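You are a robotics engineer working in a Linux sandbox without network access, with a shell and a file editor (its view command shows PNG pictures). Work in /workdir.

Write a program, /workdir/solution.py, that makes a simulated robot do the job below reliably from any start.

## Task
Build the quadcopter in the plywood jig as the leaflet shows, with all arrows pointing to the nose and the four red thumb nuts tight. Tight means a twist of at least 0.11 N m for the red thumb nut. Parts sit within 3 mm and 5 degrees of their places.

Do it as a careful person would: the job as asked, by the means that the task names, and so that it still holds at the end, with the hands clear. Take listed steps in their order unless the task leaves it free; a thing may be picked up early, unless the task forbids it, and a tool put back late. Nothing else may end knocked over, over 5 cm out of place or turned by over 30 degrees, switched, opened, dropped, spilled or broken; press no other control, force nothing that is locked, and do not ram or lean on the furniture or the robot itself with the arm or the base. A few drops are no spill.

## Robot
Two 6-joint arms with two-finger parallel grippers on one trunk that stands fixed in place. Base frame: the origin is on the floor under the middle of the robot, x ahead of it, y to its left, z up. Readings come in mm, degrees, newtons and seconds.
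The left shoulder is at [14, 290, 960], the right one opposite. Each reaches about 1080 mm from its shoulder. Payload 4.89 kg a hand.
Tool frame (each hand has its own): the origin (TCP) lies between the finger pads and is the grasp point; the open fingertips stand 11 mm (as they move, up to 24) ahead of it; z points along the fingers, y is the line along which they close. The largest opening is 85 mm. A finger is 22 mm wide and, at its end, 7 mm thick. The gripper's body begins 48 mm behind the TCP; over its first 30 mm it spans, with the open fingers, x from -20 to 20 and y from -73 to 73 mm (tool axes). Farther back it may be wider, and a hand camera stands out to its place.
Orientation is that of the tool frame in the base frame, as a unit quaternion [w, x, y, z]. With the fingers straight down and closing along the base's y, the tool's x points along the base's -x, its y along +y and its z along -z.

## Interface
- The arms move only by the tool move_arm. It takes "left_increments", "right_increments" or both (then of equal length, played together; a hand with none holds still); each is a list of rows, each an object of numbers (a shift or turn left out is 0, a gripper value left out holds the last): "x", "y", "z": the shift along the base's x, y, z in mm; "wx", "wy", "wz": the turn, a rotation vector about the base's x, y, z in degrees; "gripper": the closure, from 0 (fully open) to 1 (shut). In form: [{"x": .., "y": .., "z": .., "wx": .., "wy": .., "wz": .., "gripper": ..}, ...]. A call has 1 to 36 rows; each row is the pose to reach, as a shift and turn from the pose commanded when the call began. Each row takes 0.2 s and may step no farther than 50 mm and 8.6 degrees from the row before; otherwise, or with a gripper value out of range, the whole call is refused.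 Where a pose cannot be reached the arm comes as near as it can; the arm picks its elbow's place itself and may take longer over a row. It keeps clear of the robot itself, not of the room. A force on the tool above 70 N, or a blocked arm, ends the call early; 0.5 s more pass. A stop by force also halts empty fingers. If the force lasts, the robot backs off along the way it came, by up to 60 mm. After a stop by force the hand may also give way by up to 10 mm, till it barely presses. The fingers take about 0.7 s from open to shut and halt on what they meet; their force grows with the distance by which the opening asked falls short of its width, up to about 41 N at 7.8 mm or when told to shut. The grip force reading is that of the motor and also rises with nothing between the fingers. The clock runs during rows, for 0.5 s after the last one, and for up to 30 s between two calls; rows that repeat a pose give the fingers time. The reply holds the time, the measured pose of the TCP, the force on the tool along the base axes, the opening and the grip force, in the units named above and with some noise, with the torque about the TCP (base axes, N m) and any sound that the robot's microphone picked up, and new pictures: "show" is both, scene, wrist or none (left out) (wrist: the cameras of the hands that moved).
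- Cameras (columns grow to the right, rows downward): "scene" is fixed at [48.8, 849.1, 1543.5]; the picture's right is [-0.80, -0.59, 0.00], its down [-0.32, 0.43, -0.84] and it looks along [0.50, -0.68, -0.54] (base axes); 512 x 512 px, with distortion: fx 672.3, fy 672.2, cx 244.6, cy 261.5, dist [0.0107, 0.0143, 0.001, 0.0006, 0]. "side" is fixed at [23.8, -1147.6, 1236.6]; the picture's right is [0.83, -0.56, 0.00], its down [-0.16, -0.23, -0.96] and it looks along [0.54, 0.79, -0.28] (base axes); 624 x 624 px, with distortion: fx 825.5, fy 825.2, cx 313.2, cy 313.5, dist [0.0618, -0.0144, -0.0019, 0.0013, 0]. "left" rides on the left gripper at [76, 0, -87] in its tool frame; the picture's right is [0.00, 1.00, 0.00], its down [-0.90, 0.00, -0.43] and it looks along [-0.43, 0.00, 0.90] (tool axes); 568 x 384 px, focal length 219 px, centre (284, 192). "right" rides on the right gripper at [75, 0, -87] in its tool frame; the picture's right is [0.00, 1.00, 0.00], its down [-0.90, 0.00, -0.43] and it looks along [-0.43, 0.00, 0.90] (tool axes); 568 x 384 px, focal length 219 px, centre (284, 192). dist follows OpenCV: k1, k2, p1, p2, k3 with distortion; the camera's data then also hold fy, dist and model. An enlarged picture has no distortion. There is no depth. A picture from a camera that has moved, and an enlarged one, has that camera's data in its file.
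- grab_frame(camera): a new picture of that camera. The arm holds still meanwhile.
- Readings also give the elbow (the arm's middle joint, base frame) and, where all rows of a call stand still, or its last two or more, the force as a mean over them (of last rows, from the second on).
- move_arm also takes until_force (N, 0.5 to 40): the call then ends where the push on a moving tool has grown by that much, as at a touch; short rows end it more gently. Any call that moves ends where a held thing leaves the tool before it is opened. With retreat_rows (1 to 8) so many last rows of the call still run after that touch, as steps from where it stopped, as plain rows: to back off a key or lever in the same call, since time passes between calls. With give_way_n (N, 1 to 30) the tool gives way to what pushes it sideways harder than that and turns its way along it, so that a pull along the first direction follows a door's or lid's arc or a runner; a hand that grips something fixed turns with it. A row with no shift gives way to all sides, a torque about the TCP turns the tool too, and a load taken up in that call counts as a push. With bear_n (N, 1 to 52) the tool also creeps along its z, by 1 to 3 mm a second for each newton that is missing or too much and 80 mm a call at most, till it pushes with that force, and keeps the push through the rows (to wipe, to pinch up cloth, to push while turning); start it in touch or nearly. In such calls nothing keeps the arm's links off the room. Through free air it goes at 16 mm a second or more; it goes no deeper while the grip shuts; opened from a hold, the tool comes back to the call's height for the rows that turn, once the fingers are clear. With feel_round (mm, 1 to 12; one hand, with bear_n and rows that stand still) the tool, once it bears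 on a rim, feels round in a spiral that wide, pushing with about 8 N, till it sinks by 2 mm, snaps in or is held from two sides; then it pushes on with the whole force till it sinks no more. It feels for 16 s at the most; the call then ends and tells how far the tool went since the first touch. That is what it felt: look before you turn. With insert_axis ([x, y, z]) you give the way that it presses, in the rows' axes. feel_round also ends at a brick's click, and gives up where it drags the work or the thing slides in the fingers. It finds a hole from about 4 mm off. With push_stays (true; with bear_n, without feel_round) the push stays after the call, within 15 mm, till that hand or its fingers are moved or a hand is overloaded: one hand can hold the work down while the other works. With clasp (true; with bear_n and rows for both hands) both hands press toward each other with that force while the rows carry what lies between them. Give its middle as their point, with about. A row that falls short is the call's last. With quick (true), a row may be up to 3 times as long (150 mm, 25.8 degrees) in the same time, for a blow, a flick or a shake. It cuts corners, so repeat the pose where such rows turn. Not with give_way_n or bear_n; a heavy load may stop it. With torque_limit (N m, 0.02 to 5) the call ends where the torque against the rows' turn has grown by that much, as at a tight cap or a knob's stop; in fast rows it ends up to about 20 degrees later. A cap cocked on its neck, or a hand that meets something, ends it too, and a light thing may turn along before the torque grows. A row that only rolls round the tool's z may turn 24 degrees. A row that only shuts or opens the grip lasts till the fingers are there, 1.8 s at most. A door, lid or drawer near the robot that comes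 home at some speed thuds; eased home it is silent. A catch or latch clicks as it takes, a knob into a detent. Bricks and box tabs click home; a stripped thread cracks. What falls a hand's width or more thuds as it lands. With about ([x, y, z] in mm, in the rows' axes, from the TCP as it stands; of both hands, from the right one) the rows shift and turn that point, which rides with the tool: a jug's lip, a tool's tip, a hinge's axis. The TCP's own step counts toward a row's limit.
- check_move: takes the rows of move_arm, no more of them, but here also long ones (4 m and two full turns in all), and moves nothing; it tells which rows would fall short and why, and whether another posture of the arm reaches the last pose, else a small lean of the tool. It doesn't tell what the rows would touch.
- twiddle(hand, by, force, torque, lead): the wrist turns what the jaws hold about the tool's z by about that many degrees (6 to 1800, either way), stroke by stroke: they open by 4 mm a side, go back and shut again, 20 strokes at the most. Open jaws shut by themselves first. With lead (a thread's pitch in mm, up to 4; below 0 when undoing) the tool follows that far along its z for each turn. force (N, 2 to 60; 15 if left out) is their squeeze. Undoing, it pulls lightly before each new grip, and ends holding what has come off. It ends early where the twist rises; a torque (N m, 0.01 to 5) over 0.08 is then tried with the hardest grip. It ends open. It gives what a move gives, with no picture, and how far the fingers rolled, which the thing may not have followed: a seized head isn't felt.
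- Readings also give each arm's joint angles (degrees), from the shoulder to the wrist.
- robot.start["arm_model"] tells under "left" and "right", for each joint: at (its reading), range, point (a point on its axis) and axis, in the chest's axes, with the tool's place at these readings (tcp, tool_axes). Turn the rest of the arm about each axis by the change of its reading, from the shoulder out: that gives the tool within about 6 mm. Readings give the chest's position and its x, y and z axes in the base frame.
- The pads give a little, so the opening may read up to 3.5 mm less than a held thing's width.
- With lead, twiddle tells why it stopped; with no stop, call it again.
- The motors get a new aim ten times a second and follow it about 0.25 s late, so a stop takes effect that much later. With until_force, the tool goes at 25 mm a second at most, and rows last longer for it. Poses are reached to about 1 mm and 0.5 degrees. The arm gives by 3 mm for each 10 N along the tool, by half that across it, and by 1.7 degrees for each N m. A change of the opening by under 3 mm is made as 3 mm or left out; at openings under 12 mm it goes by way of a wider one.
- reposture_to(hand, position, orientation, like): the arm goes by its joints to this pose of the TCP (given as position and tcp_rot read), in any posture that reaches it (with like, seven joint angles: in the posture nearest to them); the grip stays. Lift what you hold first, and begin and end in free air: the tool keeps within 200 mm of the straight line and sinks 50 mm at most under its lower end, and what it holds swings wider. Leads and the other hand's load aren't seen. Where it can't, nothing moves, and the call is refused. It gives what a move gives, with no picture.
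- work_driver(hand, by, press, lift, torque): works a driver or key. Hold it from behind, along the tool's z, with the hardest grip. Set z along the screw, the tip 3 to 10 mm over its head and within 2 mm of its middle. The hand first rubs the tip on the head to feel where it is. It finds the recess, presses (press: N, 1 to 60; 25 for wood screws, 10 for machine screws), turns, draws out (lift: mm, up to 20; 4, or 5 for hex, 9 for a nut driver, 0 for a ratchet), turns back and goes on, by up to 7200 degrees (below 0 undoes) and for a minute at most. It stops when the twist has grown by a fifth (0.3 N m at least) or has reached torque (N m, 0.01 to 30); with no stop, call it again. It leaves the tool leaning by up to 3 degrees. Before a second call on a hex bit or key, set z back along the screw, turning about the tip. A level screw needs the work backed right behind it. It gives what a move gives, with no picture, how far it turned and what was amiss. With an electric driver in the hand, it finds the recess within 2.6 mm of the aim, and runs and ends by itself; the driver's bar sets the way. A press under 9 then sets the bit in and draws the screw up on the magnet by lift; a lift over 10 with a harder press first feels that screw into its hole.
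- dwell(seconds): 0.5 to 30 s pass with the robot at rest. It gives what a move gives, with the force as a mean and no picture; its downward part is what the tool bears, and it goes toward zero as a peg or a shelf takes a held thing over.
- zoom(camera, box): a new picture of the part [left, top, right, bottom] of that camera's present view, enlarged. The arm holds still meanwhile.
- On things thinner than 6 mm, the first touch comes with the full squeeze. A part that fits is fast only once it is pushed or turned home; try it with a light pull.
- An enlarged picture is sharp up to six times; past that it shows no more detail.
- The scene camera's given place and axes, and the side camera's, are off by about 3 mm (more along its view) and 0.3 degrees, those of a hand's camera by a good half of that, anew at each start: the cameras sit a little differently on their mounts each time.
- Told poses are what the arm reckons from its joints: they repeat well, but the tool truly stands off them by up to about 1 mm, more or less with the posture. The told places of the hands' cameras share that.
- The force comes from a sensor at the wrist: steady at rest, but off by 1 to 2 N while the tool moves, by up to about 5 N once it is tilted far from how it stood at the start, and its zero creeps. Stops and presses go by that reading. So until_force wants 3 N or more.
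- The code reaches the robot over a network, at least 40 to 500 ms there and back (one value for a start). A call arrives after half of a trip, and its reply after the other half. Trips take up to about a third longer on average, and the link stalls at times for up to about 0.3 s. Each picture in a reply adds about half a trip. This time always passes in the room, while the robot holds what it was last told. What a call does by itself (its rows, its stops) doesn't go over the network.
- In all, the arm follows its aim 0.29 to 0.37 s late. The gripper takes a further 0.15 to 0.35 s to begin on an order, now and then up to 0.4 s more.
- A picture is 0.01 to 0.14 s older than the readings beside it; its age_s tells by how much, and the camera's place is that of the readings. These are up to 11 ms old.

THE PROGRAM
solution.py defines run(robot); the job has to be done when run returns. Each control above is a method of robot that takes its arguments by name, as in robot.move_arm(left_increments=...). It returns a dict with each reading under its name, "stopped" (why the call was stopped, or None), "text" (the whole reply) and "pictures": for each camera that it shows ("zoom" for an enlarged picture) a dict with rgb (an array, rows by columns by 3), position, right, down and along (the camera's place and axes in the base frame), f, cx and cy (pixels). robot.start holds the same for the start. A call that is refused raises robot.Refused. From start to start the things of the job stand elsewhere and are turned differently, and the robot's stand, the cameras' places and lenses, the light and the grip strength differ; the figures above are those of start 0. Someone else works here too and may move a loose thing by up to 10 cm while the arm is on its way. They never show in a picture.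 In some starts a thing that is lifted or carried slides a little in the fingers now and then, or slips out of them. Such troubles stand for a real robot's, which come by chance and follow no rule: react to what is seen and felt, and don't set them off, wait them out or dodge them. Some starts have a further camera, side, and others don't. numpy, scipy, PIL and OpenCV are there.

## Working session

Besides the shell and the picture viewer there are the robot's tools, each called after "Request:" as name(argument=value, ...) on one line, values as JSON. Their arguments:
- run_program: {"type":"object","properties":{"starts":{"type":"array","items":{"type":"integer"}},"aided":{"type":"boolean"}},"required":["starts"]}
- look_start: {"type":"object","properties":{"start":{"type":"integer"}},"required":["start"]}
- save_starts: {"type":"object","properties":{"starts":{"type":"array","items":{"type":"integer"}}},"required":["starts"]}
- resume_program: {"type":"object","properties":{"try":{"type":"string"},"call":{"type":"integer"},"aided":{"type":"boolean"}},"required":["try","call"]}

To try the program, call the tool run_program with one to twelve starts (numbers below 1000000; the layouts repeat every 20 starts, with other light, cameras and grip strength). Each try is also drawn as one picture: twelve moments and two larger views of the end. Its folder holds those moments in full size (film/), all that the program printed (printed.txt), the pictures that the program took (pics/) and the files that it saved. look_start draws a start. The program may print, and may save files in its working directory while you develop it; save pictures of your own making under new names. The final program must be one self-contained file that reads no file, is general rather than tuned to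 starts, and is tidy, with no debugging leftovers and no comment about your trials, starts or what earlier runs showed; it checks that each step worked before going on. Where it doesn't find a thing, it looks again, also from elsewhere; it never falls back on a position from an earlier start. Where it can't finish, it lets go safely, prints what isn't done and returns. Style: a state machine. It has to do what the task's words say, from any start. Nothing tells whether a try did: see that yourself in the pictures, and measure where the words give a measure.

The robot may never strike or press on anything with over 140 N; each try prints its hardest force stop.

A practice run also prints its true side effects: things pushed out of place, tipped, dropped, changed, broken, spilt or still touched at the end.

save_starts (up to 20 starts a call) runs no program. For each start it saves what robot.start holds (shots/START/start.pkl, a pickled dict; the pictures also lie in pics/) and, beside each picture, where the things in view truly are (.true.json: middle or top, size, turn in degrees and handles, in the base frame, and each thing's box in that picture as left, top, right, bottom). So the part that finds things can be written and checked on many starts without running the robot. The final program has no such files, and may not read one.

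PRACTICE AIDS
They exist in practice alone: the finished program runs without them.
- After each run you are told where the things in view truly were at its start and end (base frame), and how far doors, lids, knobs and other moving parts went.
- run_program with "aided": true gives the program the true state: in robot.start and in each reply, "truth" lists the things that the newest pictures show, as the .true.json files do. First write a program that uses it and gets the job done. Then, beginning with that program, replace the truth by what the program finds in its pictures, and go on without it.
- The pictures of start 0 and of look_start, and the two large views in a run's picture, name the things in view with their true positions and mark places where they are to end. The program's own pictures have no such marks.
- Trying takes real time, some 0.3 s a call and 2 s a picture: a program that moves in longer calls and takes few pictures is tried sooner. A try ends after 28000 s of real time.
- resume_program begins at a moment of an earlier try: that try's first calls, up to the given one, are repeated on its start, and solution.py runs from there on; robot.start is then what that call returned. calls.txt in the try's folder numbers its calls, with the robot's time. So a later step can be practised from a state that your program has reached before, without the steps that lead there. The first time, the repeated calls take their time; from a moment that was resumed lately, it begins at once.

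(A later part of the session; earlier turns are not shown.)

Request:
run_program(starts=[0,4,5,8,16,17,1,2,3,6], aided=true)

```text
start 0: the program ran to its end; ended at 109 s after 95 calls; force stops 0; side effects: none; picture: runs/008_start0/film.png
truly, at the start (base frame, mm): stud plate middle [845.0, -192.0, 774.0], turned -151.0 degrees; orange motor arm middle [700.0, 227.0, 771.0], turned -88.0 degrees; orange motor arm middle [667.0, 59.0, 767.0], turned 172.0 degrees; blue motor arm middle [633.0, 241.0, 761.0], turned -104.0 degrees; blue motor arm middle [894.0, 227.0, 771.0], turned -92.0 degrees; battery deck middle [875.0, -373.0, 756.0], turned -88.0 degrees; speed controller middle [691.0, -236.0, 745.0], turned -89.0 degrees; flight controller middle [721.0, -306.0, 744.0], turned 162.0 degrees; camera pod middle [624.0, -204.0, 752.0], turned -12.0 degrees; video transmitter middle [644.0, -318.0, 756.0], turned -90.0 degrees; frame spacer middle [718.0, -410.0, 755.0], turned 69.0 degrees; frame spacer middle [645.0, -369.0, 755.0], turned -53.0 degrees; frame spacer middle [759.0, -406.0, 755.0], turned -166.0 degrees; frame spacer middle [603.0, -368.0, 755.0], turned -63.0 degrees; red thumb nut middle [611.0, -57.0, 746.0], turned -90.0 degrees; red thumb nut middle [623.0, -261.0, 746.0], turned -68.0 degrees
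truly, at the end (base frame, mm): stud plate middle [845.0, -192.0, 774.0], turned -151.0 degrees; orange motor arm middle [700.0, 227.0, 771.0], turned -88.0 degrees; orange motor arm middle [667.0, 59.0, 767.0], turned 172.0 degrees; blue motor arm middle [633.0, 241.0, 761.0], turned -104.0 degrees; blue motor arm middle [894.0, 227.0, 771.0], turned -92.0 degrees; battery deck middle [875.0, -373.0, 756.0], turned -88.0 degrees; speed controller middle [691.0, -236.0, 745.0], turned -89.0 degrees; flight controller middle [721.0, -306.0, 744.0], turned 162.0 degrees; camera pod middle [624.0, -204.0, 752.0], turned -12.0 degrees; video transmitter middle [644.0, -318.0, 756.0], turned -90.0 degrees; frame spacer middle [718.0, -410.0, 755.0], turned 69.0 degrees; frame spacer middle [645.0, -369.0, 755.0], turned -53.0 degrees; frame spacer middle [759.0, -406.0, 755.0], turned -166.0 degrees; frame spacer middle [603.0, -368.0, 755.0], turned -63.0 degrees; red thumb nut middle [611.0, -57.0, 746.0], turned -90.0 degrees; red thumb nut middle [623.0, -261.0, 746.0], turned -68.0 degrees
!! left [849.5 -18.  973. ] [-1.4 30.  -0.2] None
!! left [774.  57. 770.] [0.1 0.8 6.1] stopped in row 17 (left hand): the force on the tool changed by as much as was asked; the commanded pose now lies on the row's line, as far along as the tool got
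touch left 16.8 [774.1, 57.8, 776.1] [-0.2, 0.1, 0.1]
!! right [774.  57. 770.] [-0.5 -0.1  6.2] stopped in row 17 (right hand): the force on the tool changed by as much as was asked; the commanded pose now lies on the row's line, as far along as the tool got
touch right 17.2 [773.5, 56.9, 776.2] [0.0, -0.2, 0.6]

start 4: the program ran to its end; ended at 130 s after 95 calls; force stops 0; side effects: none; picture: runs/008_start4/film.png
truly, at the start (base frame, mm): stud plate middle [804.0, -197.0, 778.0], turned 46.0 degrees; orange motor arm middle [621.0, 303.0, 764.0], turned -63.0 degrees; orange motor arm middle [783.0, 252.0, 771.0], turned -95.0 degrees; blue motor arm middle [718.0, 256.0, 771.0], turned -93.0 degrees; blue motor arm middle [848.0, 248.0, 771.0], turned -96.0 degrees; battery deck middle [898.0, -343.0, 756.0], turned -83.0 degrees; speed controller middle [668.0, -320.0, 745.0], turned 105.0 degrees; flight controller middle [710.0, -200.0, 745.0], turned -109.0 degrees; camera pod middle [658.0, -453.0, 752.0], turned 91.0 degrees; video transmitter middle [737.0, -406.0, 756.0], turned -125.0 degrees; frame spacer middle [621.0, -14.0, 755.0], turned 61.0 degrees; frame spacer middle [618.0, 87.0, 755.0], turned 26.0 degrees; frame spacer middle [613.0, -321.0, 755.0], turned 109.0 degrees; frame spacer middle [646.0, -127.0, 755.0], turned 41.0 degrees; red thumb nut middle [773.0, -331.0, 746.0], turned 162.0 degrees; red thumb nut middle [635.0, -181.0, 746.0], turned -178.0 degrees
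truly, at the end (base frame, mm): stud plate middle [804.0, -197.0, 778.0], turned 46.0 degrees; orange motor arm middle [621.0, 303.0, 764.0], turned -63.0 degrees; orange motor arm middle [783.0, 252.0, 771.0], turned -95.0 degrees; blue motor arm middle [718.0, 256.0, 771.0], turned -93.0 degrees; blue motor arm middle [848.0, 248.0, 771.0], turned -96.0 degrees; battery deck middle [898.0, -343.0, 756.0], turned -83.0 degrees; speed controller middle [668.0, -320.0, 745.0], turned 105.0 degrees; flight controller middle [710.0, -200.0, 745.0], turned -109.0 degrees; camera pod middle [658.0, -453.0, 752.0], turned 91.0 degrees; video transmitter middle [737.0, -406.0, 756.0], turned -125.0 degrees; frame spacer middle [621.0, -14.0, 755.0], turned 61.0 degrees; frame spacer middle [618.0, 87.0, 755.0], turned 26.0 degrees; frame spacer middle [613.0, -321.0, 755.0], turned 109.0 degrees; frame spacer middle [646.0, -127.0, 755.0], turned 41.0 degrees; red thumb nut middle [773.0, -331.0, 746.0], turned 162.0 degrees; red thumb nut middle [635.0, -181.0, 746.0], turned -178.0 degrees
!! left [853.5 -18.  973. ] [-1.1 39.1 -0.2] None
!! left [778.  57. 770.] [0.6 0.1 6.4] stopped in row 14 (left hand): the force on the tool changed by as much as was asked; the commanded pose now lies on the row's line, as far along as the tool got
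touch left 16.7 [778.6, 57.1, 776.4] [0.2, -0.2, 0.2]
!! right [778.  57. 770.] [ 0.2 -0.1  7.3] stopped in row 15 (right hand): the force on the tool changed by as much as was asked; the commanded pose now lies on the row's line, as far along as the tool got
touch right 16.7 [778.2, 56.9, 777.3] [-0.1, -0.1, 0.6]

start 5: the program ran to its end; ended at 136 s after 95 calls; force stops 0; side effects: none; picture: runs/008_start5/film.png
truly, at the start (base frame, mm): stud plate middle [857.0, -122.0, 775.0], turned 15.0 degrees; orange motor arm middle [648.0, 156.0, 766.0], turned -102.0 degrees; orange motor arm middle [807.0, 303.0, 771.0], turned -93.0 degrees; blue motor arm middle [743.0, 306.0, 771.0], turned -91.0 degrees; blue motor arm middle [873.0, 300.0, 771.0], turned -94.0 degrees; battery deck middle [863.0, -303.0, 756.0], turned -90.0 degrees; speed controller middle [741.0, -146.0, 745.0], turned -93.0 degrees; flight controller middle [661.0, -146.0, 744.0], turned 100.0 degrees; camera pod middle [736.0, -273.0, 752.0], turned 173.0 degrees; video transmitter middle [785.0, -385.0, 756.0], turned -85.0 degrees; frame spacer middle [698.0, -315.0, 755.0], turned 141.0 degrees; frame spacer middle [612.0, -105.0, 755.0], turned -80.0 degrees; frame spacer middle [641.0, -351.0, 755.0], turned 98.0 degrees; frame spacer middle [971.0, -265.0, 755.0], turned 114.0 degrees; red thumb nut middle [689.0, -252.0, 746.0], turned -34.0 degrees; red thumb nut middle [636.0, -53.0, 746.0], turned -123.0 degrees
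truly, at the end (base frame, mm): stud plate middle [857.0, -122.0, 775.0], turned 15.0 degrees; orange motor arm middle [648.0, 156.0, 766.0], turned -102.0 degrees; orange motor arm middle [807.0, 303.0, 771.0], turned -93.0 degrees; blue motor arm middle [743.0, 306.0, 771.0], turned -91.0 degrees; blue motor arm middle [873.0, 300.0, 771.0], turned -94.0 degrees; battery deck middle [863.0, -303.0, 756.0], turned -90.0 degrees; speed controller middle [741.0, -146.0, 745.0], turned -93.0 degrees; flight controller middle [661.0, -146.0, 744.0], turned 100.0 degrees; camera pod middle [736.0, -273.0, 752.0], turned 173.0 degrees; video transmitter middle [785.0, -385.0, 756.0], turned -85.0 degrees; frame spacer middle [698.0, -315.0, 755.0], turned 141.0 degrees; frame spacer middle [612.0, -105.0, 755.0], turned -80.0 degrees; frame spacer middle [641.0, -351.0, 755.0], turned 98.0 degrees; frame spacer middle [971.0, -265.0, 755.0], turned 114.0 degrees; red thumb nut middle [689.0, -252.0, 746.0], turned -34.0 degrees; red thumb nut middle [636.0, -53.0, 746.0], turned -123.0 degrees
!! left [780. 105. 770.] [-0.2 -0.3  6.5] stopped in row 16 (left hand): the force on the tool changed by as much as was asked; the commanded pose now lies on the row's line, as far along as the tool got
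touch left 16.8 [779.8, 104.7, 776.5] [0.3, 0.4, -0.2]
!! right [780. 105. 770.] [-0.5  0.   6. ] stopped in row 18 (right hand): the force on the tool changed by as much as was asked; the commanded pose now lies on the row's line, as far along as the tool got
touch right 16.8 [779.5, 105.0, 776.0] [-0.4, 0.3, 0.3]

start 8: the program ran to its end; ended at 131 s after 95 calls; force stops 0; side effects: none; picture: runs/008_start8/film.png
truly, at the start (base frame, mm): stud plate middle [741.0, -215.0, 776.0], turned -79.0 degrees; orange motor arm middle [632.0, 244.0, 761.0], turned -91.0 degrees; orange motor arm middle [829.0, 227.0, 771.0], turned -91.0 degrees; blue motor arm middle [765.0, 227.0, 771.0], turned -89.0 degrees; blue motor arm middle [894.0, 227.0, 771.0], turned -92.0 degrees; battery deck middle [863.0, -353.0, 756.0], turned -90.0 degrees; speed controller middle [755.0, -214.0, 745.0], turned -99.0 degrees; flight controller middle [681.0, -330.0, 745.0], turned 87.0 degrees; camera pod middle [675.0, -422.0, 752.0], turned -90.0 degrees; video transmitter middle [761.0, -438.0, 756.0], turned -90.0 degrees; frame spacer middle [618.0, -234.0, 755.0], turned -29.0 degrees; frame spacer middle [631.0, -144.0, 755.0], turned -24.0 degrees; frame spacer middle [755.0, -350.0, 755.0], turned -92.0 degrees; frame spacer middle [907.0, -436.0, 755.0], turned -9.0 degrees; red thumb nut middle [731.0, -392.0, 746.0], turned -155.0 degrees; red thumb nut middle [637.0, -100.0, 746.0], turned 59.0 degrees
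truly, at the end (base frame, mm): stud plate middle [741.0, -215.0, 776.0], turned -79.0 degrees; orange motor arm middle [632.0, 244.0, 761.0], turned -91.0 degrees; orange motor arm middle [829.0, 227.0, 771.0], turned -91.0 degrees; blue motor arm middle [765.0, 227.0, 771.0], turned -89.0 degrees; blue motor arm middle [894.0, 227.0, 771.0], turned -92.0 degrees; battery deck middle [863.0, -353.0, 756.0], turned -90.0 degrees; speed controller middle [755.0, -214.0, 745.0], turned -99.0 degrees; flight controller middle [681.0, -330.0, 745.0], turned 87.0 degrees; camera pod middle [675.0, -422.0, 752.0], turned -90.0 degrees; video transmitter middle [761.0, -438.0, 756.0], turned -90.0 degrees; frame spacer middle [618.0, -234.0, 755.0], turned -29.0 degrees; frame spacer middle [631.0, -144.0, 755.0], turned -24.0 degrees; frame spacer middle [755.0, -350.0, 755.0], turned -92.0 degrees; frame spacer middle [907.0, -436.0, 755.0], turned -9.0 degrees; red thumb nut middle [731.0, -392.0, 746.0], turned -155.0 degrees; red thumb nut middle [637.0, -100.0, 746.0], turned 59.0 degrees
!! left [863.5 -12.  973. ] [-1.7 52.2 -0.6] None
!! left [788.  63. 770.] [0.8 0.2 5.9] stopped in row 17 (left hand): the force on the tool changed by as much as was asked; the commanded pose now lies on the row's line, as far along as the tool got
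touch left 16.7 [788.8, 63.2, 775.9] [0.1, 0.0, 0.9]
!! right [788.  63. 770.] [0.1 0.1 6.3] stopped in row 14 (right hand): the force on the tool changed by as much as was asked; the commanded pose now lies on the row's line, as far along as the tool got
touch right 17.5 [788.1, 63.1, 776.3] [0.3, 0.4, 1.2]

start 16: the program ran to its end; ended at 122 s after 95 calls; force stops 0; side effects: none; picture: runs/008_start16/film.png
truly, at the start (base frame, mm): stud plate middle [804.0, -163.0, 778.0], turned -144.0 degrees; orange motor arm middle [692.0, 291.0, 771.0], turned -84.0 degrees; orange motor arm middle [821.0, 300.0, 771.0], turned -87.0 degrees; blue motor arm middle [757.0, 296.0, 771.0], turned -85.0 degrees; blue motor arm middle [887.0, 304.0, 771.0], turned -88.0 degrees; battery deck middle [863.0, -303.0, 756.0], turned -90.0 degrees; speed controller middle [721.0, -204.0, 745.0], turned -70.0 degrees; flight controller middle [619.0, -32.0, 744.0], turned 123.0 degrees; camera pod middle [662.0, -307.0, 752.0], turned -154.0 degrees; video transmitter middle [781.0, -390.0, 756.0], turned 93.0 degrees; frame spacer middle [706.0, -334.0, 755.0], turned 1.0 degrees; frame spacer middle [966.0, -280.0, 755.0], turned 135.0 degrees; frame spacer middle [629.0, 93.0, 755.0], turned 174.0 degrees; frame spacer middle [617.0, 50.0, 755.0], turned -38.0 degrees; red thumb nut middle [609.0, 136.0, 746.0], turned -118.0 degrees; red thumb nut middle [645.0, -156.0, 746.0], turned 141.0 degrees
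truly, at the end (base frame, mm): stud plate middle [804.0, -163.0, 778.0], turned -144.0 degrees; orange motor arm middle [692.0, 291.0, 771.0], turned -84.0 degrees; orange motor arm middle [821.0, 300.0, 771.0], turned -87.0 degrees; blue motor arm middle [757.0, 296.0, 771.0], turned -85.0 degrees; blue motor arm middle [887.0, 304.0, 771.0], turned -88.0 degrees; battery deck middle [863.0, -303.0, 756.0], turned -90.0 degrees; speed controller middle [721.0, -204.0, 745.0], turned -70.0 degrees; flight controller middle [619.0, -32.0, 744.0], turned 123.0 degrees; camera pod middle [662.0, -307.0, 752.0], turned -154.0 degrees; video transmitter middle [781.0, -390.0, 756.0], turned 93.0 degrees; frame spacer middle [706.0, -334.0, 755.0], turned 1.0 degrees; frame spacer middle [966.0, -280.0, 755.0], turned 135.0 degrees; frame spacer middle [629.0, 93.0, 755.0], turned 174.0 degrees; frame spacer middle [617.0, 50.0, 755.0], turned -38.0 degrees; red thumb nut middle [609.0, 136.0, 746.0], turned -118.0 degrees; red thumb nut middle [645.0, -156.0, 746.0], turned 141.0 degrees
!! left [776. 107. 770.] [-0.4  0.2  6.4] stopped in row 13 (left hand): the force on the tool changed by as much as was asked; the commanded pose now lies on the row's line, as far along as the tool got
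touch left 17.2 [775.6, 107.2, 776.4] [0.1, 0.8, 0.2]
!! right [776. 107. 770.] [0.7 0.2 6.3] stopped in row 16 (right hand): the force on the tool changed by as much as was asked; the commanded pose now lies on the row's line, as far along as the tool got
touch right 16.8 [776.7, 107.2, 776.3] [-0.9, 0.2, 1.7]

start 17: the program ran to its end; ended at 109 s after 95 calls; force stops 0; side effects: none; picture: runs/008_start17/film.png
truly, at the start (base frame, mm): stud plate middle [852.0, -170.0, 777.0], turned 165.0 degrees; orange motor arm middle [684.0, 184.0, 769.0], turned 112.0 degrees; orange motor arm middle [829.0, 277.0, 771.0], turned -91.0 degrees; blue motor arm middle [765.0, 277.0, 771.0], turned -89.0 degrees; blue motor arm middle [902.0, 261.0, 771.0], turned -98.0 degrees; battery deck middle [882.0, -309.0, 756.0], turned -83.0 degrees; speed controller middle [681.0, -138.0, 745.0], turned -47.0 degrees; flight controller middle [637.0, -233.0, 744.0], turned 157.0 degrees; camera pod middle [730.0, -226.0, 752.0], turned -62.0 degrees; video transmitter middle [727.0, -364.0, 756.0], turned 12.0 degrees; frame spacer middle [922.0, 92.0, 755.0], turned 83.0 degrees; frame spacer middle [842.0, -395.0, 755.0], turned 146.0 degrees; frame spacer middle [724.0, -294.0, 755.0], turned 28.0 degrees; frame spacer middle [749.0, -161.0, 755.0], turned -117.0 degrees; red thumb nut middle [633.0, -355.0, 746.0], turned -151.0 degrees; red thumb nut middle [905.0, -394.0, 746.0], turned 152.0 degrees
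truly, at the end (base frame, mm): stud plate middle [852.0, -170.0, 777.0], turned 165.0 degrees; orange motor arm middle [684.0, 184.0, 769.0], turned 112.0 degrees; orange motor arm middle [829.0, 277.0, 771.0], turned -91.0 degrees; blue motor arm middle [765.0, 277.0, 771.0], turned -89.0 degrees; blue motor arm middle [902.0, 261.0, 771.0], turned -98.0 degrees; battery deck middle [882.0, -309.0, 756.0], turned -83.0 degrees; speed controller middle [681.0, -138.0, 745.0], turned -47.0 degrees; flight controller middle [637.0, -233.0, 744.0], turned 157.0 degrees; camera pod middle [730.0, -226.0, 752.0], turned -62.0 degrees; video transmitter middle [727.0, -364.0, 756.0], turned 12.0 degrees; frame spacer middle [922.0, 92.0, 755.0], turned 83.0 degrees; frame spacer middle [842.0, -395.0, 755.0], turned 146.0 degrees; frame spacer middle [724.0, -294.0, 755.0], turned 28.0 degrees; frame spacer middle [749.0, -161.0, 755.0], turned -117.0 degrees; red thumb nut middle [633.0, -355.0, 746.0], turned -151.0 degrees; red thumb nut middle [905.0, -394.0, 746.0], turned 152.0 degrees
!! left [772. 103. 770.] [0.3 0.  6.2] stopped in row 16 (left hand): the force on the tool changed by as much as was asked; the commanded pose now lies on the row's line, as far along as the tool got
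touch left 17.1 [772.3, 103.0, 776.2] [0.2, -0.7, -0.1]
!! right [772. 103. 770.] [-0.4  0.2  6.5] stopped in row 16 (right hand): the force on the tool changed by as much as was asked; the commanded pose now lies on the row's line, as far along as the tool got
touch right 17.1 [771.6, 103.3, 776.5] [0.2, -0.4, 1.1]

start 1: the program ran to its end; ended at 40 s after 31 calls; force stops 0; side effects: none; picture: runs/008_start1/film.png
truly, at the start (base frame, mm): stud plate middle [854.0, -52.0, 777.0], turned 162.0 degrees; orange motor arm middle [652.0, 361.0, 767.0], turned -99.0 degrees; orange motor arm middle [792.0, 370.0, 771.0], turned -91.0 degrees; blue motor arm middle [743.0, 380.0, 771.0], turned -92.0 degrees; blue motor arm middle [873.0, 374.0, 771.0], turned -95.0 degrees; battery deck middle [863.0, -203.0, 756.0], turned -90.0 degrees; speed controller middle [691.0, -54.0, 745.0], turned -123.0 degrees; flight controller middle [726.0, -138.0, 745.0], turned -90.0 degrees; camera pod middle [617.0, -165.0, 752.0], turned -90.0 degrees; video transmitter middle [829.0, -290.0, 756.0], turned -97.0 degrees; frame spacer middle [616.0, 211.0, 755.0], turned -14.0 degrees; frame spacer middle [614.0, 103.0, 755.0], turned 128.0 degrees; frame spacer middle [725.0, -263.0, 755.0], turned -166.0 degrees; frame spacer middle [644.0, 67.0, 755.0], turned 115.0 degrees; red thumb nut middle [605.0, -16.0, 746.0], turned -101.0 degrees; red thumb nut middle [606.0, -117.0, 746.0], turned -172.0 degrees
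truly, at the end (base frame, mm): stud plate middle [854.0, -52.0, 777.0], turned 162.0 degrees; orange motor arm middle [652.0, 361.0, 767.0], turned -99.0 degrees; orange motor arm middle [792.0, 370.0, 771.0], turned -91.0 degrees; blue motor arm middle [743.0, 380.0, 771.0], turned -92.0 degrees; blue motor arm middle [873.0, 374.0, 771.0], turned -95.0 degrees; battery deck middle [863.0, -203.0, 756.0], turned -90.0 degrees; speed controller middle [691.0, -54.0, 745.0], turned -123.0 degrees; flight controller middle [726.0, -138.0, 745.0], turned -90.0 degrees; camera pod middle [617.0, -165.0, 752.0], turned -90.0 degrees; video transmitter middle [829.0, -290.0, 756.0], turned -97.0 degrees; frame spacer middle [616.0, 211.0, 755.0], turned -14.0 degrees; frame spacer middle [614.0, 103.0, 755.0], turned 128.0 degrees; frame spacer middle [725.0, -263.0, 755.0], turned -166.0 degrees; frame spacer middle [644.0, 67.0, 755.0], turned 115.0 degrees; red thumb nut middle [605.0, -16.0, 746.0], turned -101.0 degrees; red thumb nut middle [606.0, -117.0, 746.0], turned -172.0 degrees

start 2: the program ran to its end; ended at 28 s after 31 calls; force stops 0; side effects: none; picture: runs/008_start2/film.png
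truly, at the start (base frame, mm): stud plate middle [777.0, 27.0, 776.0], turned 142.0 degrees; orange motor arm middle [700.0, 377.0, 771.0], turned -88.0 degrees; orange motor arm middle [619.0, 335.0, 761.0], turned -71.0 degrees; blue motor arm middle [820.0, 351.0, 767.0], turned -76.0 degrees; blue motor arm middle [894.0, 377.0, 771.0], turned -92.0 degrees; battery deck middle [863.0, -203.0, 756.0], turned -90.0 degrees; speed controller middle [727.0, -71.0, 745.0], turned -74.0 degrees; flight controller middle [678.0, -282.0, 744.0], turned 110.0 degrees; camera pod middle [739.0, -148.0, 752.0], turned 37.0 degrees; video transmitter middle [643.0, -197.0, 756.0], turned -45.0 degrees; frame spacer middle [655.0, -120.0, 755.0], turned -53.0 degrees; frame spacer middle [644.0, 212.0, 755.0], turned 15.0 degrees; frame spacer middle [833.0, -281.0, 755.0], turned 171.0 degrees; frame spacer middle [628.0, 91.0, 755.0], turned -97.0 degrees; red thumb nut middle [663.0, -53.0, 746.0], turned -57.0 degrees; red thumb nut middle [623.0, 142.0, 746.0], turned -27.0 degrees
truly, at the end (base frame, mm): stud plate middle [777.0, 27.0, 776.0], turned 142.0 degrees; orange motor arm middle [700.0, 377.0, 771.0], turned -88.0 degrees; orange motor arm middle [619.0, 335.0, 761.0], turned -71.0 degrees; blue motor arm middle [820.0, 351.0, 767.0], turned -76.0 degrees; blue motor arm middle [894.0, 377.0, 771.0], turned -92.0 degrees; battery deck middle [863.0, -203.0, 756.0], turned -90.0 degrees; speed controller middle [727.0, -71.0, 745.0], turned -74.0 degrees; flight controller middle [678.0, -282.0, 744.0], turned 110.0 degrees; camera pod middle [739.0, -148.0, 752.0], turned 37.0 degrees; video transmitter middle [643.0, -197.0, 756.0], turned -45.0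 degrees; frame spacer middle [655.0, -120.0, 755.0], turned -53.0 degrees; frame spacer middle [644.0, 212.0, 755.0], turned 15.0 degrees; frame spacer middle [833.0, -281.0, 755.0], turned 171.0 degrees; frame spacer middle [628.0, 91.0, 755.0], turned -97.0 degrees; red thumb nut middle [663.0, -53.0, 746.0], turned -57.0 degrees; red thumb nut middle [623.0, 142.0, 746.0], turned -27.0 degrees

start 3: the program ran to its end; ended at 40 s after 31 calls; force stops 0; side effects: none; picture: runs/008_start3/film.png
truly, at the start (base frame, mm): stud plate middle [782.0, -26.0, 776.0], turned -33.0 degrees; orange motor arm middle [659.0, 386.0, 764.0], turned -45.0 degrees; orange motor arm middle [829.0, 377.0, 771.0], turned -91.0 degrees; blue motor arm middle [765.0, 377.0, 771.0], turned -89.0 degrees; blue motor arm middle [894.0, 377.0, 771.0], turned -92.0 degrees; battery deck middle [863.0, -203.0, 756.0], turned -90.0 degrees; speed controller middle [740.0, -52.0, 745.0], turned -90.0 degrees; flight controller middle [628.0, 176.0, 744.0], turned 0.0 degrees; camera pod middle [665.0, -275.0, 752.0], turned 139.0 degrees; video transmitter middle [741.0, -258.0, 756.0], turned -90.0 degrees; frame spacer middle [607.0, 14.0, 755.0], turned 86.0 degrees; frame spacer middle [627.0, 124.0, 755.0], turned -119.0 degrees; frame spacer middle [616.0, -130.0, 755.0], turned 165.0 degrees; frame spacer middle [603.0, -35.0, 755.0], turned -114.0 degrees; red thumb nut middle [603.0, -182.0, 746.0], turned -10.0 degrees; red thumb nut middle [828.0, -288.0, 746.0], turned -128.0 degrees
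truly, at the end (base frame, mm): stud plate middle [782.0, -26.0, 776.0], turned -33.0 degrees; orange motor arm middle [659.0, 386.0, 764.0], turned -45.0 degrees; orange motor arm middle [829.0, 377.0, 771.0], turned -91.0 degrees; blue motor arm middle [765.0, 377.0, 771.0], turned -89.0 degrees; blue motor arm middle [894.0, 377.0, 771.0], turned -92.0 degrees; battery deck middle [863.0, -203.0, 756.0], turned -90.0 degrees; speed controller middle [740.0, -52.0, 745.0], turned -90.0 degrees; flight controller middle [628.0, 176.0, 744.0], turned 0.0 degrees; camera pod middle [665.0, -275.0, 752.0], turned 139.0 degrees; video transmitter middle [741.0, -258.0, 756.0], turned -90.0 degrees; frame spacer middle [607.0, 14.0, 755.0], turned 86.0 degrees; frame spacer middle [627.0, 124.0, 755.0], turned -119.0 degrees; frame spacer middle [616.0, -130.0, 755.0], turned 165.0 degrees; frame spacer middle [603.0, -35.0, 755.0], turned -114.0 degrees; red thumb nut middle [603.0, -182.0, 746.0], turned -10.0 degrees; red thumb nut middle [828.0, -288.0, 746.0], turned -128.0 degrees

start 6: the program ran to its end; ended at 27 s after 31 calls; force stops 0; side effects: none; picture: runs/008_start6/film.png
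truly, at the start (base frame, mm): stud plate middle [659.0, -60.0, 778.0], turned 48.0 degrees; orange motor arm middle [865.0, 438.0, 771.0], turned -141.0 degrees; orange motor arm middle [923.0, 316.0, 771.0], turned -136.0 degrees; blue motor arm middle [696.0, 388.0, 761.0], turned 37.0 degrees; blue motor arm middle [969.0, 270.0, 771.0], turned -137.0 degrees; battery deck middle [541.0, -109.0, 756.0], turned -137.0 degrees; speed controller middle [556.0, 89.0, 745.0], turned -139.0 degrees; flight controller middle [460.0, 128.0, 745.0], turned -88.0 degrees; camera pod middle [591.0, -270.0, 752.0], turned -36.0 degrees; video transmitter middle [333.0, 9.0, 756.0], turned 96.0 degrees; frame spacer middle [422.0, 2.0, 755.0], turned 146.0 degrees; frame spacer middle [524.0, 135.0, 755.0], turned -134.0 degrees; frame spacer middle [491.0, 183.0, 755.0], turned 21.0 degrees; frame spacer middle [472.0, -21.0, 755.0], turned -14.0 degrees; red thumb nut middle [455.0, 60.0, 746.0], turned -125.0 degrees; red thumb nut middle [487.0, 20.0, 746.0], turned -136.0 degrees
truly, at the end (base frame, mm): stud plate middle [659.0, -60.0, 778.0], turned 48.0 degrees; orange motor arm middle [865.0, 438.0, 771.0], turned -141.0 degrees; orange motor arm middle [923.0, 316.0, 771.0], turned -136.0 degrees; blue motor arm middle [696.0, 388.0, 761.0], turned 37.0 degrees; blue motor arm middle [969.0, 270.0, 771.0], turned -137.0 degrees; battery deck middle [541.0, -109.0, 756.0], turned -137.0 degrees; speed controller middle [556.0, 89.0, 745.0], turned -139.0 degrees; flight controller middle [460.0, 128.0, 745.0], turned -88.0 degrees; camera pod middle [591.0, -270.0, 752.0], turned -36.0 degrees; video transmitter middle [333.0, 9.0, 756.0], turned 96.0 degrees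; frame spacer middle [422.0, 2.0, 755.0], turned 146.0 degrees; frame spacer middle [524.0, 135.0, 755.0], turned -134.0 degrees; frame spacer middle [491.0, 183.0, 755.0], turned 21.0 degrees; frame spacer middle [472.0, -21.0, 755.0], turned -14.0 degrees; red thumb nut middle [455.0, 60.0, 746.0], turned -125.0 degrees; red thumb nut middle [487.0, 20.0, 746.0], turned -136.0 degrees
!! right [520, -480, 1050] [-5.3 13.9  1.1] None
!! right [471.4   23.62 973.  ] [  4.7  -14.02  -1.6 ] None
```

```bash
cd /workdir; ls; ls dev runs v | head -120; cat dev/xlib.py; cat dev/e4.py
```

```text
dev
pics
runs
shots
solution.py
start0
truth_list.py
v
dev:
cal1.npy
cal2.pkl
e1.py
e2.py
e3.py
e4.py
geo.py
jigs.pkl
mk.sh
mont.py
t1.py
t2.py
t3.py
t4.py
t5.py
t6.py
t7.py
t8.py
xlib.py

runs:
002_start1
003_start1
004_start7
005_start7
006_start1
007_start2
008_start0
008_start1
008_start16
008_start17
008_start2
008_start3
008_start4
008_start5
008_start6
008_start8

v:
a.png
b.png
c.png
d.png
e.png
f.png
leaf.png
scenes0.png
scenes1.png
import numpy as np, json, pickle, time
import cv2
from PIL import Image
from scipy.spatial.transform import Rotation as Rot
np.set_printoptions(precision=2, suppress=True, linewidth=160)
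def qR(q): return Rot.from_quat([q[1],q[2],q[3],q[0]]).as_matrix()
def Rz(a): return Rot.from_euler('z',a,degrees=True).as_matrix()
def Ry(a): return Rot.from_euler('y',a,degrees=True).as_matrix()
def Rx(a): return Rot.from_euler('x',a,degrees=True).as_matrix()
DOWN=np.diag([-1.,1,-1])
def down(yaw=0,pitch=0): return Rz(yaw)@Ry(pitch)@DOWN
CAMP=np.array([75.5,0,-87.])
CAMA=np.array([-0.43,0,0.903])
class X:
    def __init__(s,robot):
        s.r=robot; s.last=robot.start; s.cmd={}; s.log=[]
        for h in('left','right'):
            s.cmd[h]=(np.array(s.last[h+'_position'],float),qR(s.last[h+'_tcp_rot']))
    def rows(s,h,p,R,step=45,turn=8):
        p0,R0=s.cmd[h]; d=np.array(p,float)-p0; w=Rot.from_matrix(R@R0.T).as_rotvec(degrees=True)
        n=max(1,int(np.ceil(max(np.linalg.norm(d)/step,np.linalg.norm(w)/turn))))
        return [dict(zip(('x','y','z','wx','wy','wz'),map(float,np.r_[d,w]*(i+1)/n))) for i in range(n)]
    def go(s,h,p,R=None,grip=None,step=45,hold=1,**kw):
        if R is None: R=s.cmd[h][1]
        rows=s.rows(h,p,R,step)
        rows+= [dict(rows[-1]) for _ in range(hold)]
        if grip is not None:
            for r in rows: r['gripper']=grip
        s.last=s.r.move_arm(**{h+'_increments':rows},**kw)
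        s.cmd[h]=(np.array(p,float),R)
        e=np.array(s.last[h+'_position'])-p
        if s.last['stopped'] or np.linalg.norm(e)>2: 
            print('!!',h,p,e,s.last['stopped'])
            s.cmd[h]=(np.array(s.last[h+'_position'],float),qR(s.last[h+'_tcp_rot']))
        return s.last
    def camto(s,h,target,dist,yaw,pitch):
        R=down(yaw,pitch)
        c=np.array(target,float)-dist*(R@CAMA)
        return s.go(h,c-R@CAMP,R)
    def cam(s,h):
        p=np.array(s.last[h+'_position']);R=qR(s.last[h+'_tcp_rot'])
        return p+R@CAMP, R@np.array([0,1.,0]), R@np.array([-.903,0,-.43]), R@CAMA
    def zoom(s,h,pt,size,name=None):
        c,r,d,a=s.cam(h); v=np.array(pt,float)-c; z=v@a
        u=284+219.4*(v@r)/z; w=192+219.4*(v@d)/z; hw=219.4*size/z/2
        box=[max(0,u-hw),max(0,w-hw),min(568,u+hw),min(384,w+hw)]
        rep=s.r.zoom(camera=h,box=[int(round(b)) for b in box])
        p=rep['pictures']['zoom']
        s.log.append(dict(name=name,hand=h,pic=p,pos=s.last[h+'_position'],rot=s.last[h+'_tcp_rot']))
        return p
    def grab(s,h,name=None):
        rep=s.r.grab_frame(camera=h); p=rep['pictures'][h]
        s.log.append(dict(name=name,hand=h,pic=p,pos=s.last.get(h+'_position'),rot=s.last.get(h+'_tcp_rot')))
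        return p
    def save(s): pickle.dump(s.log,open('log.pkl','wb'))
def T(robot,name):
    return [t for t in robot.start['truth'] if t['name']==name]
D={0: ([604.1, 83.3, 1061.9], [774.0, -18.0, 0.0]), 1: ([659.9, 312.3, 1058.8], [784.0, 130.0, 0.0]), 2: ([635.6, 338.6, 997.9], [786.0, 132.0, 0.0]), 3: ([643.5, 252.9, 1019.7], [778.0, 128.0, 0.0]), 4: ([556.7, 65.6, 1082.7], [778.0, -18.0, 0.0]), 5: ([534.4, 169.0, 1056.4], [780.0, 30.0, 0.0]), 6: ([685.5, 256.7, 1033.2], [715.0, 176.0, -45.0]), 7: ([606.8, 300.8, 1054.5], [828.0, 130.0, 0.0]), 8: ([645.0, 44.9, 991.2], [788.0, -12.0, 0.0]), 9: ([532.5, 175.5, 1061.9], [778.0, 80.0, 0.0]), 10: ([614.8, 195.6, 994.7], [778.0, 78.0, 0.0]), 11: ([654.0, 311.1, 999.1], [778.0, 132.0, 0.0]), 12: ([518.4, 215.4, 1088.4], [832.0, -16.0, 0.0]), 13: ([562.9, 324.7, 1045.6], [778.0, 84.0, 0.0]), 14: ([600.9, 214.3, 1072.8], [776.0, 82.0, 0.0]), 15: ([693.6, 330.5, 1015.0], [712.0, 179.0, -45.0]), 16: ([595.9, 204.5, 1019.1], [776.0, 32.0, 0.0]), 17: ([604.8, 116.8, 996.2], [772.0, 28.0, 0.0]), 18: ([681.4, 255.5, 1017.7], [780.0, 86.0, 0.0]), 19: ([645.8, 238.9, 1026.5], [824.0, 88.0, 0.0])}
def box(x,h,b,name):
    r=x.r.zoom(camera=h,box=b)
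    x.log.append(dict(name=name,hand=h,pic=r['pictures']['zoom'],pos=x.last[h+'_position'],rot=x.last[h+'_tcp_rot'],width=x.last[h+'_width']))
def run(robot):
    x=X(robot)
    s=min(D,key=lambda k:np.linalg.norm(np.array(D[k][0])-robot.start['left_position']))
    jx,jy,a=D[s][1]; J=np.array([jx,jy,740.]); A=Rz(a)
    x.go('right',[520,-480,1050],DOWN)
    def survey(h,spots):
        for dx,dy,pitch in spots:
            R=down(a,pitch); c=J+A@[dx,dy,320]
            x.go(h,c-R@CAMP,R)
            box(x,h,[40,20,324,212],'survey'); box(x,h,[244,20,528,212],'survey')
    def calib(h):
        p=J+[-15,0,165]
        x.go(h,p,down(0))
        box(x,h,[142,192,426,384],'grip'); box(x,h,[213,288,355,384],'grip')
        if s in (0,4,5,8,16,17):
            for dp,yaw in [([0,0,0],0),([0,0,0],90),([0,0,0],145*(1 if h=='left' else -1)),([0,0,0],0),([0,0,0],-90),([-60,80,20],0),([-60,-80,20],0),([-60,0,70],0)]:
                if abs(yaw)>100: x.go(h,p,down(yaw/2))
                x.go(h,p+dp,down(yaw))
                box(x,h,[40,0,324,192],'he'); box(x,h,[244,0,528,192],'he')
                if abs(yaw)>100: x.go(h,p,down(yaw/2))
            q=J+[0,75,0]
            x.go(h,q+[0,0,100],down(0),grip=0.8,hold=3)
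            x.go(h,q+[0,0,42],down(0))
            r=x.go(h,q+[0,0,30],step=.5,hold=0,until_force=3)
            r=robot.dwell(seconds=0.5); x.last=r
            print('touch',h,r[h+'_width'],r[h+'_position'],r[h+'_force'])
            x.grab(h,'touch'); x.log[-1].update(force=r[h+'_force'],width=r[h+'_width'])
            x.go(h,q+[0,0,150],down(0),grip=0,hold=3)
    x.go('left',[600,250,1060],DOWN); x.grab('left','first')
    survey('left',[(-140,220,0),(0,220,0),(0,0,0),(-140,0,0)])
    calib('left')
    x.go('left',[520,480,1050],DOWN)
    survey('right',[(-140,-280,0),(0,-280,0),(80,-300,-15)])
    if s in (0,4,5,8,16,17): calib('right')
    else:
        x.go('right',J+A@[-60,-280,170],down(a)); box(x,'right',[142,192,426,384],'grip'); box(x,'right',[213,288,355,384],'grip')
    x.save()
```

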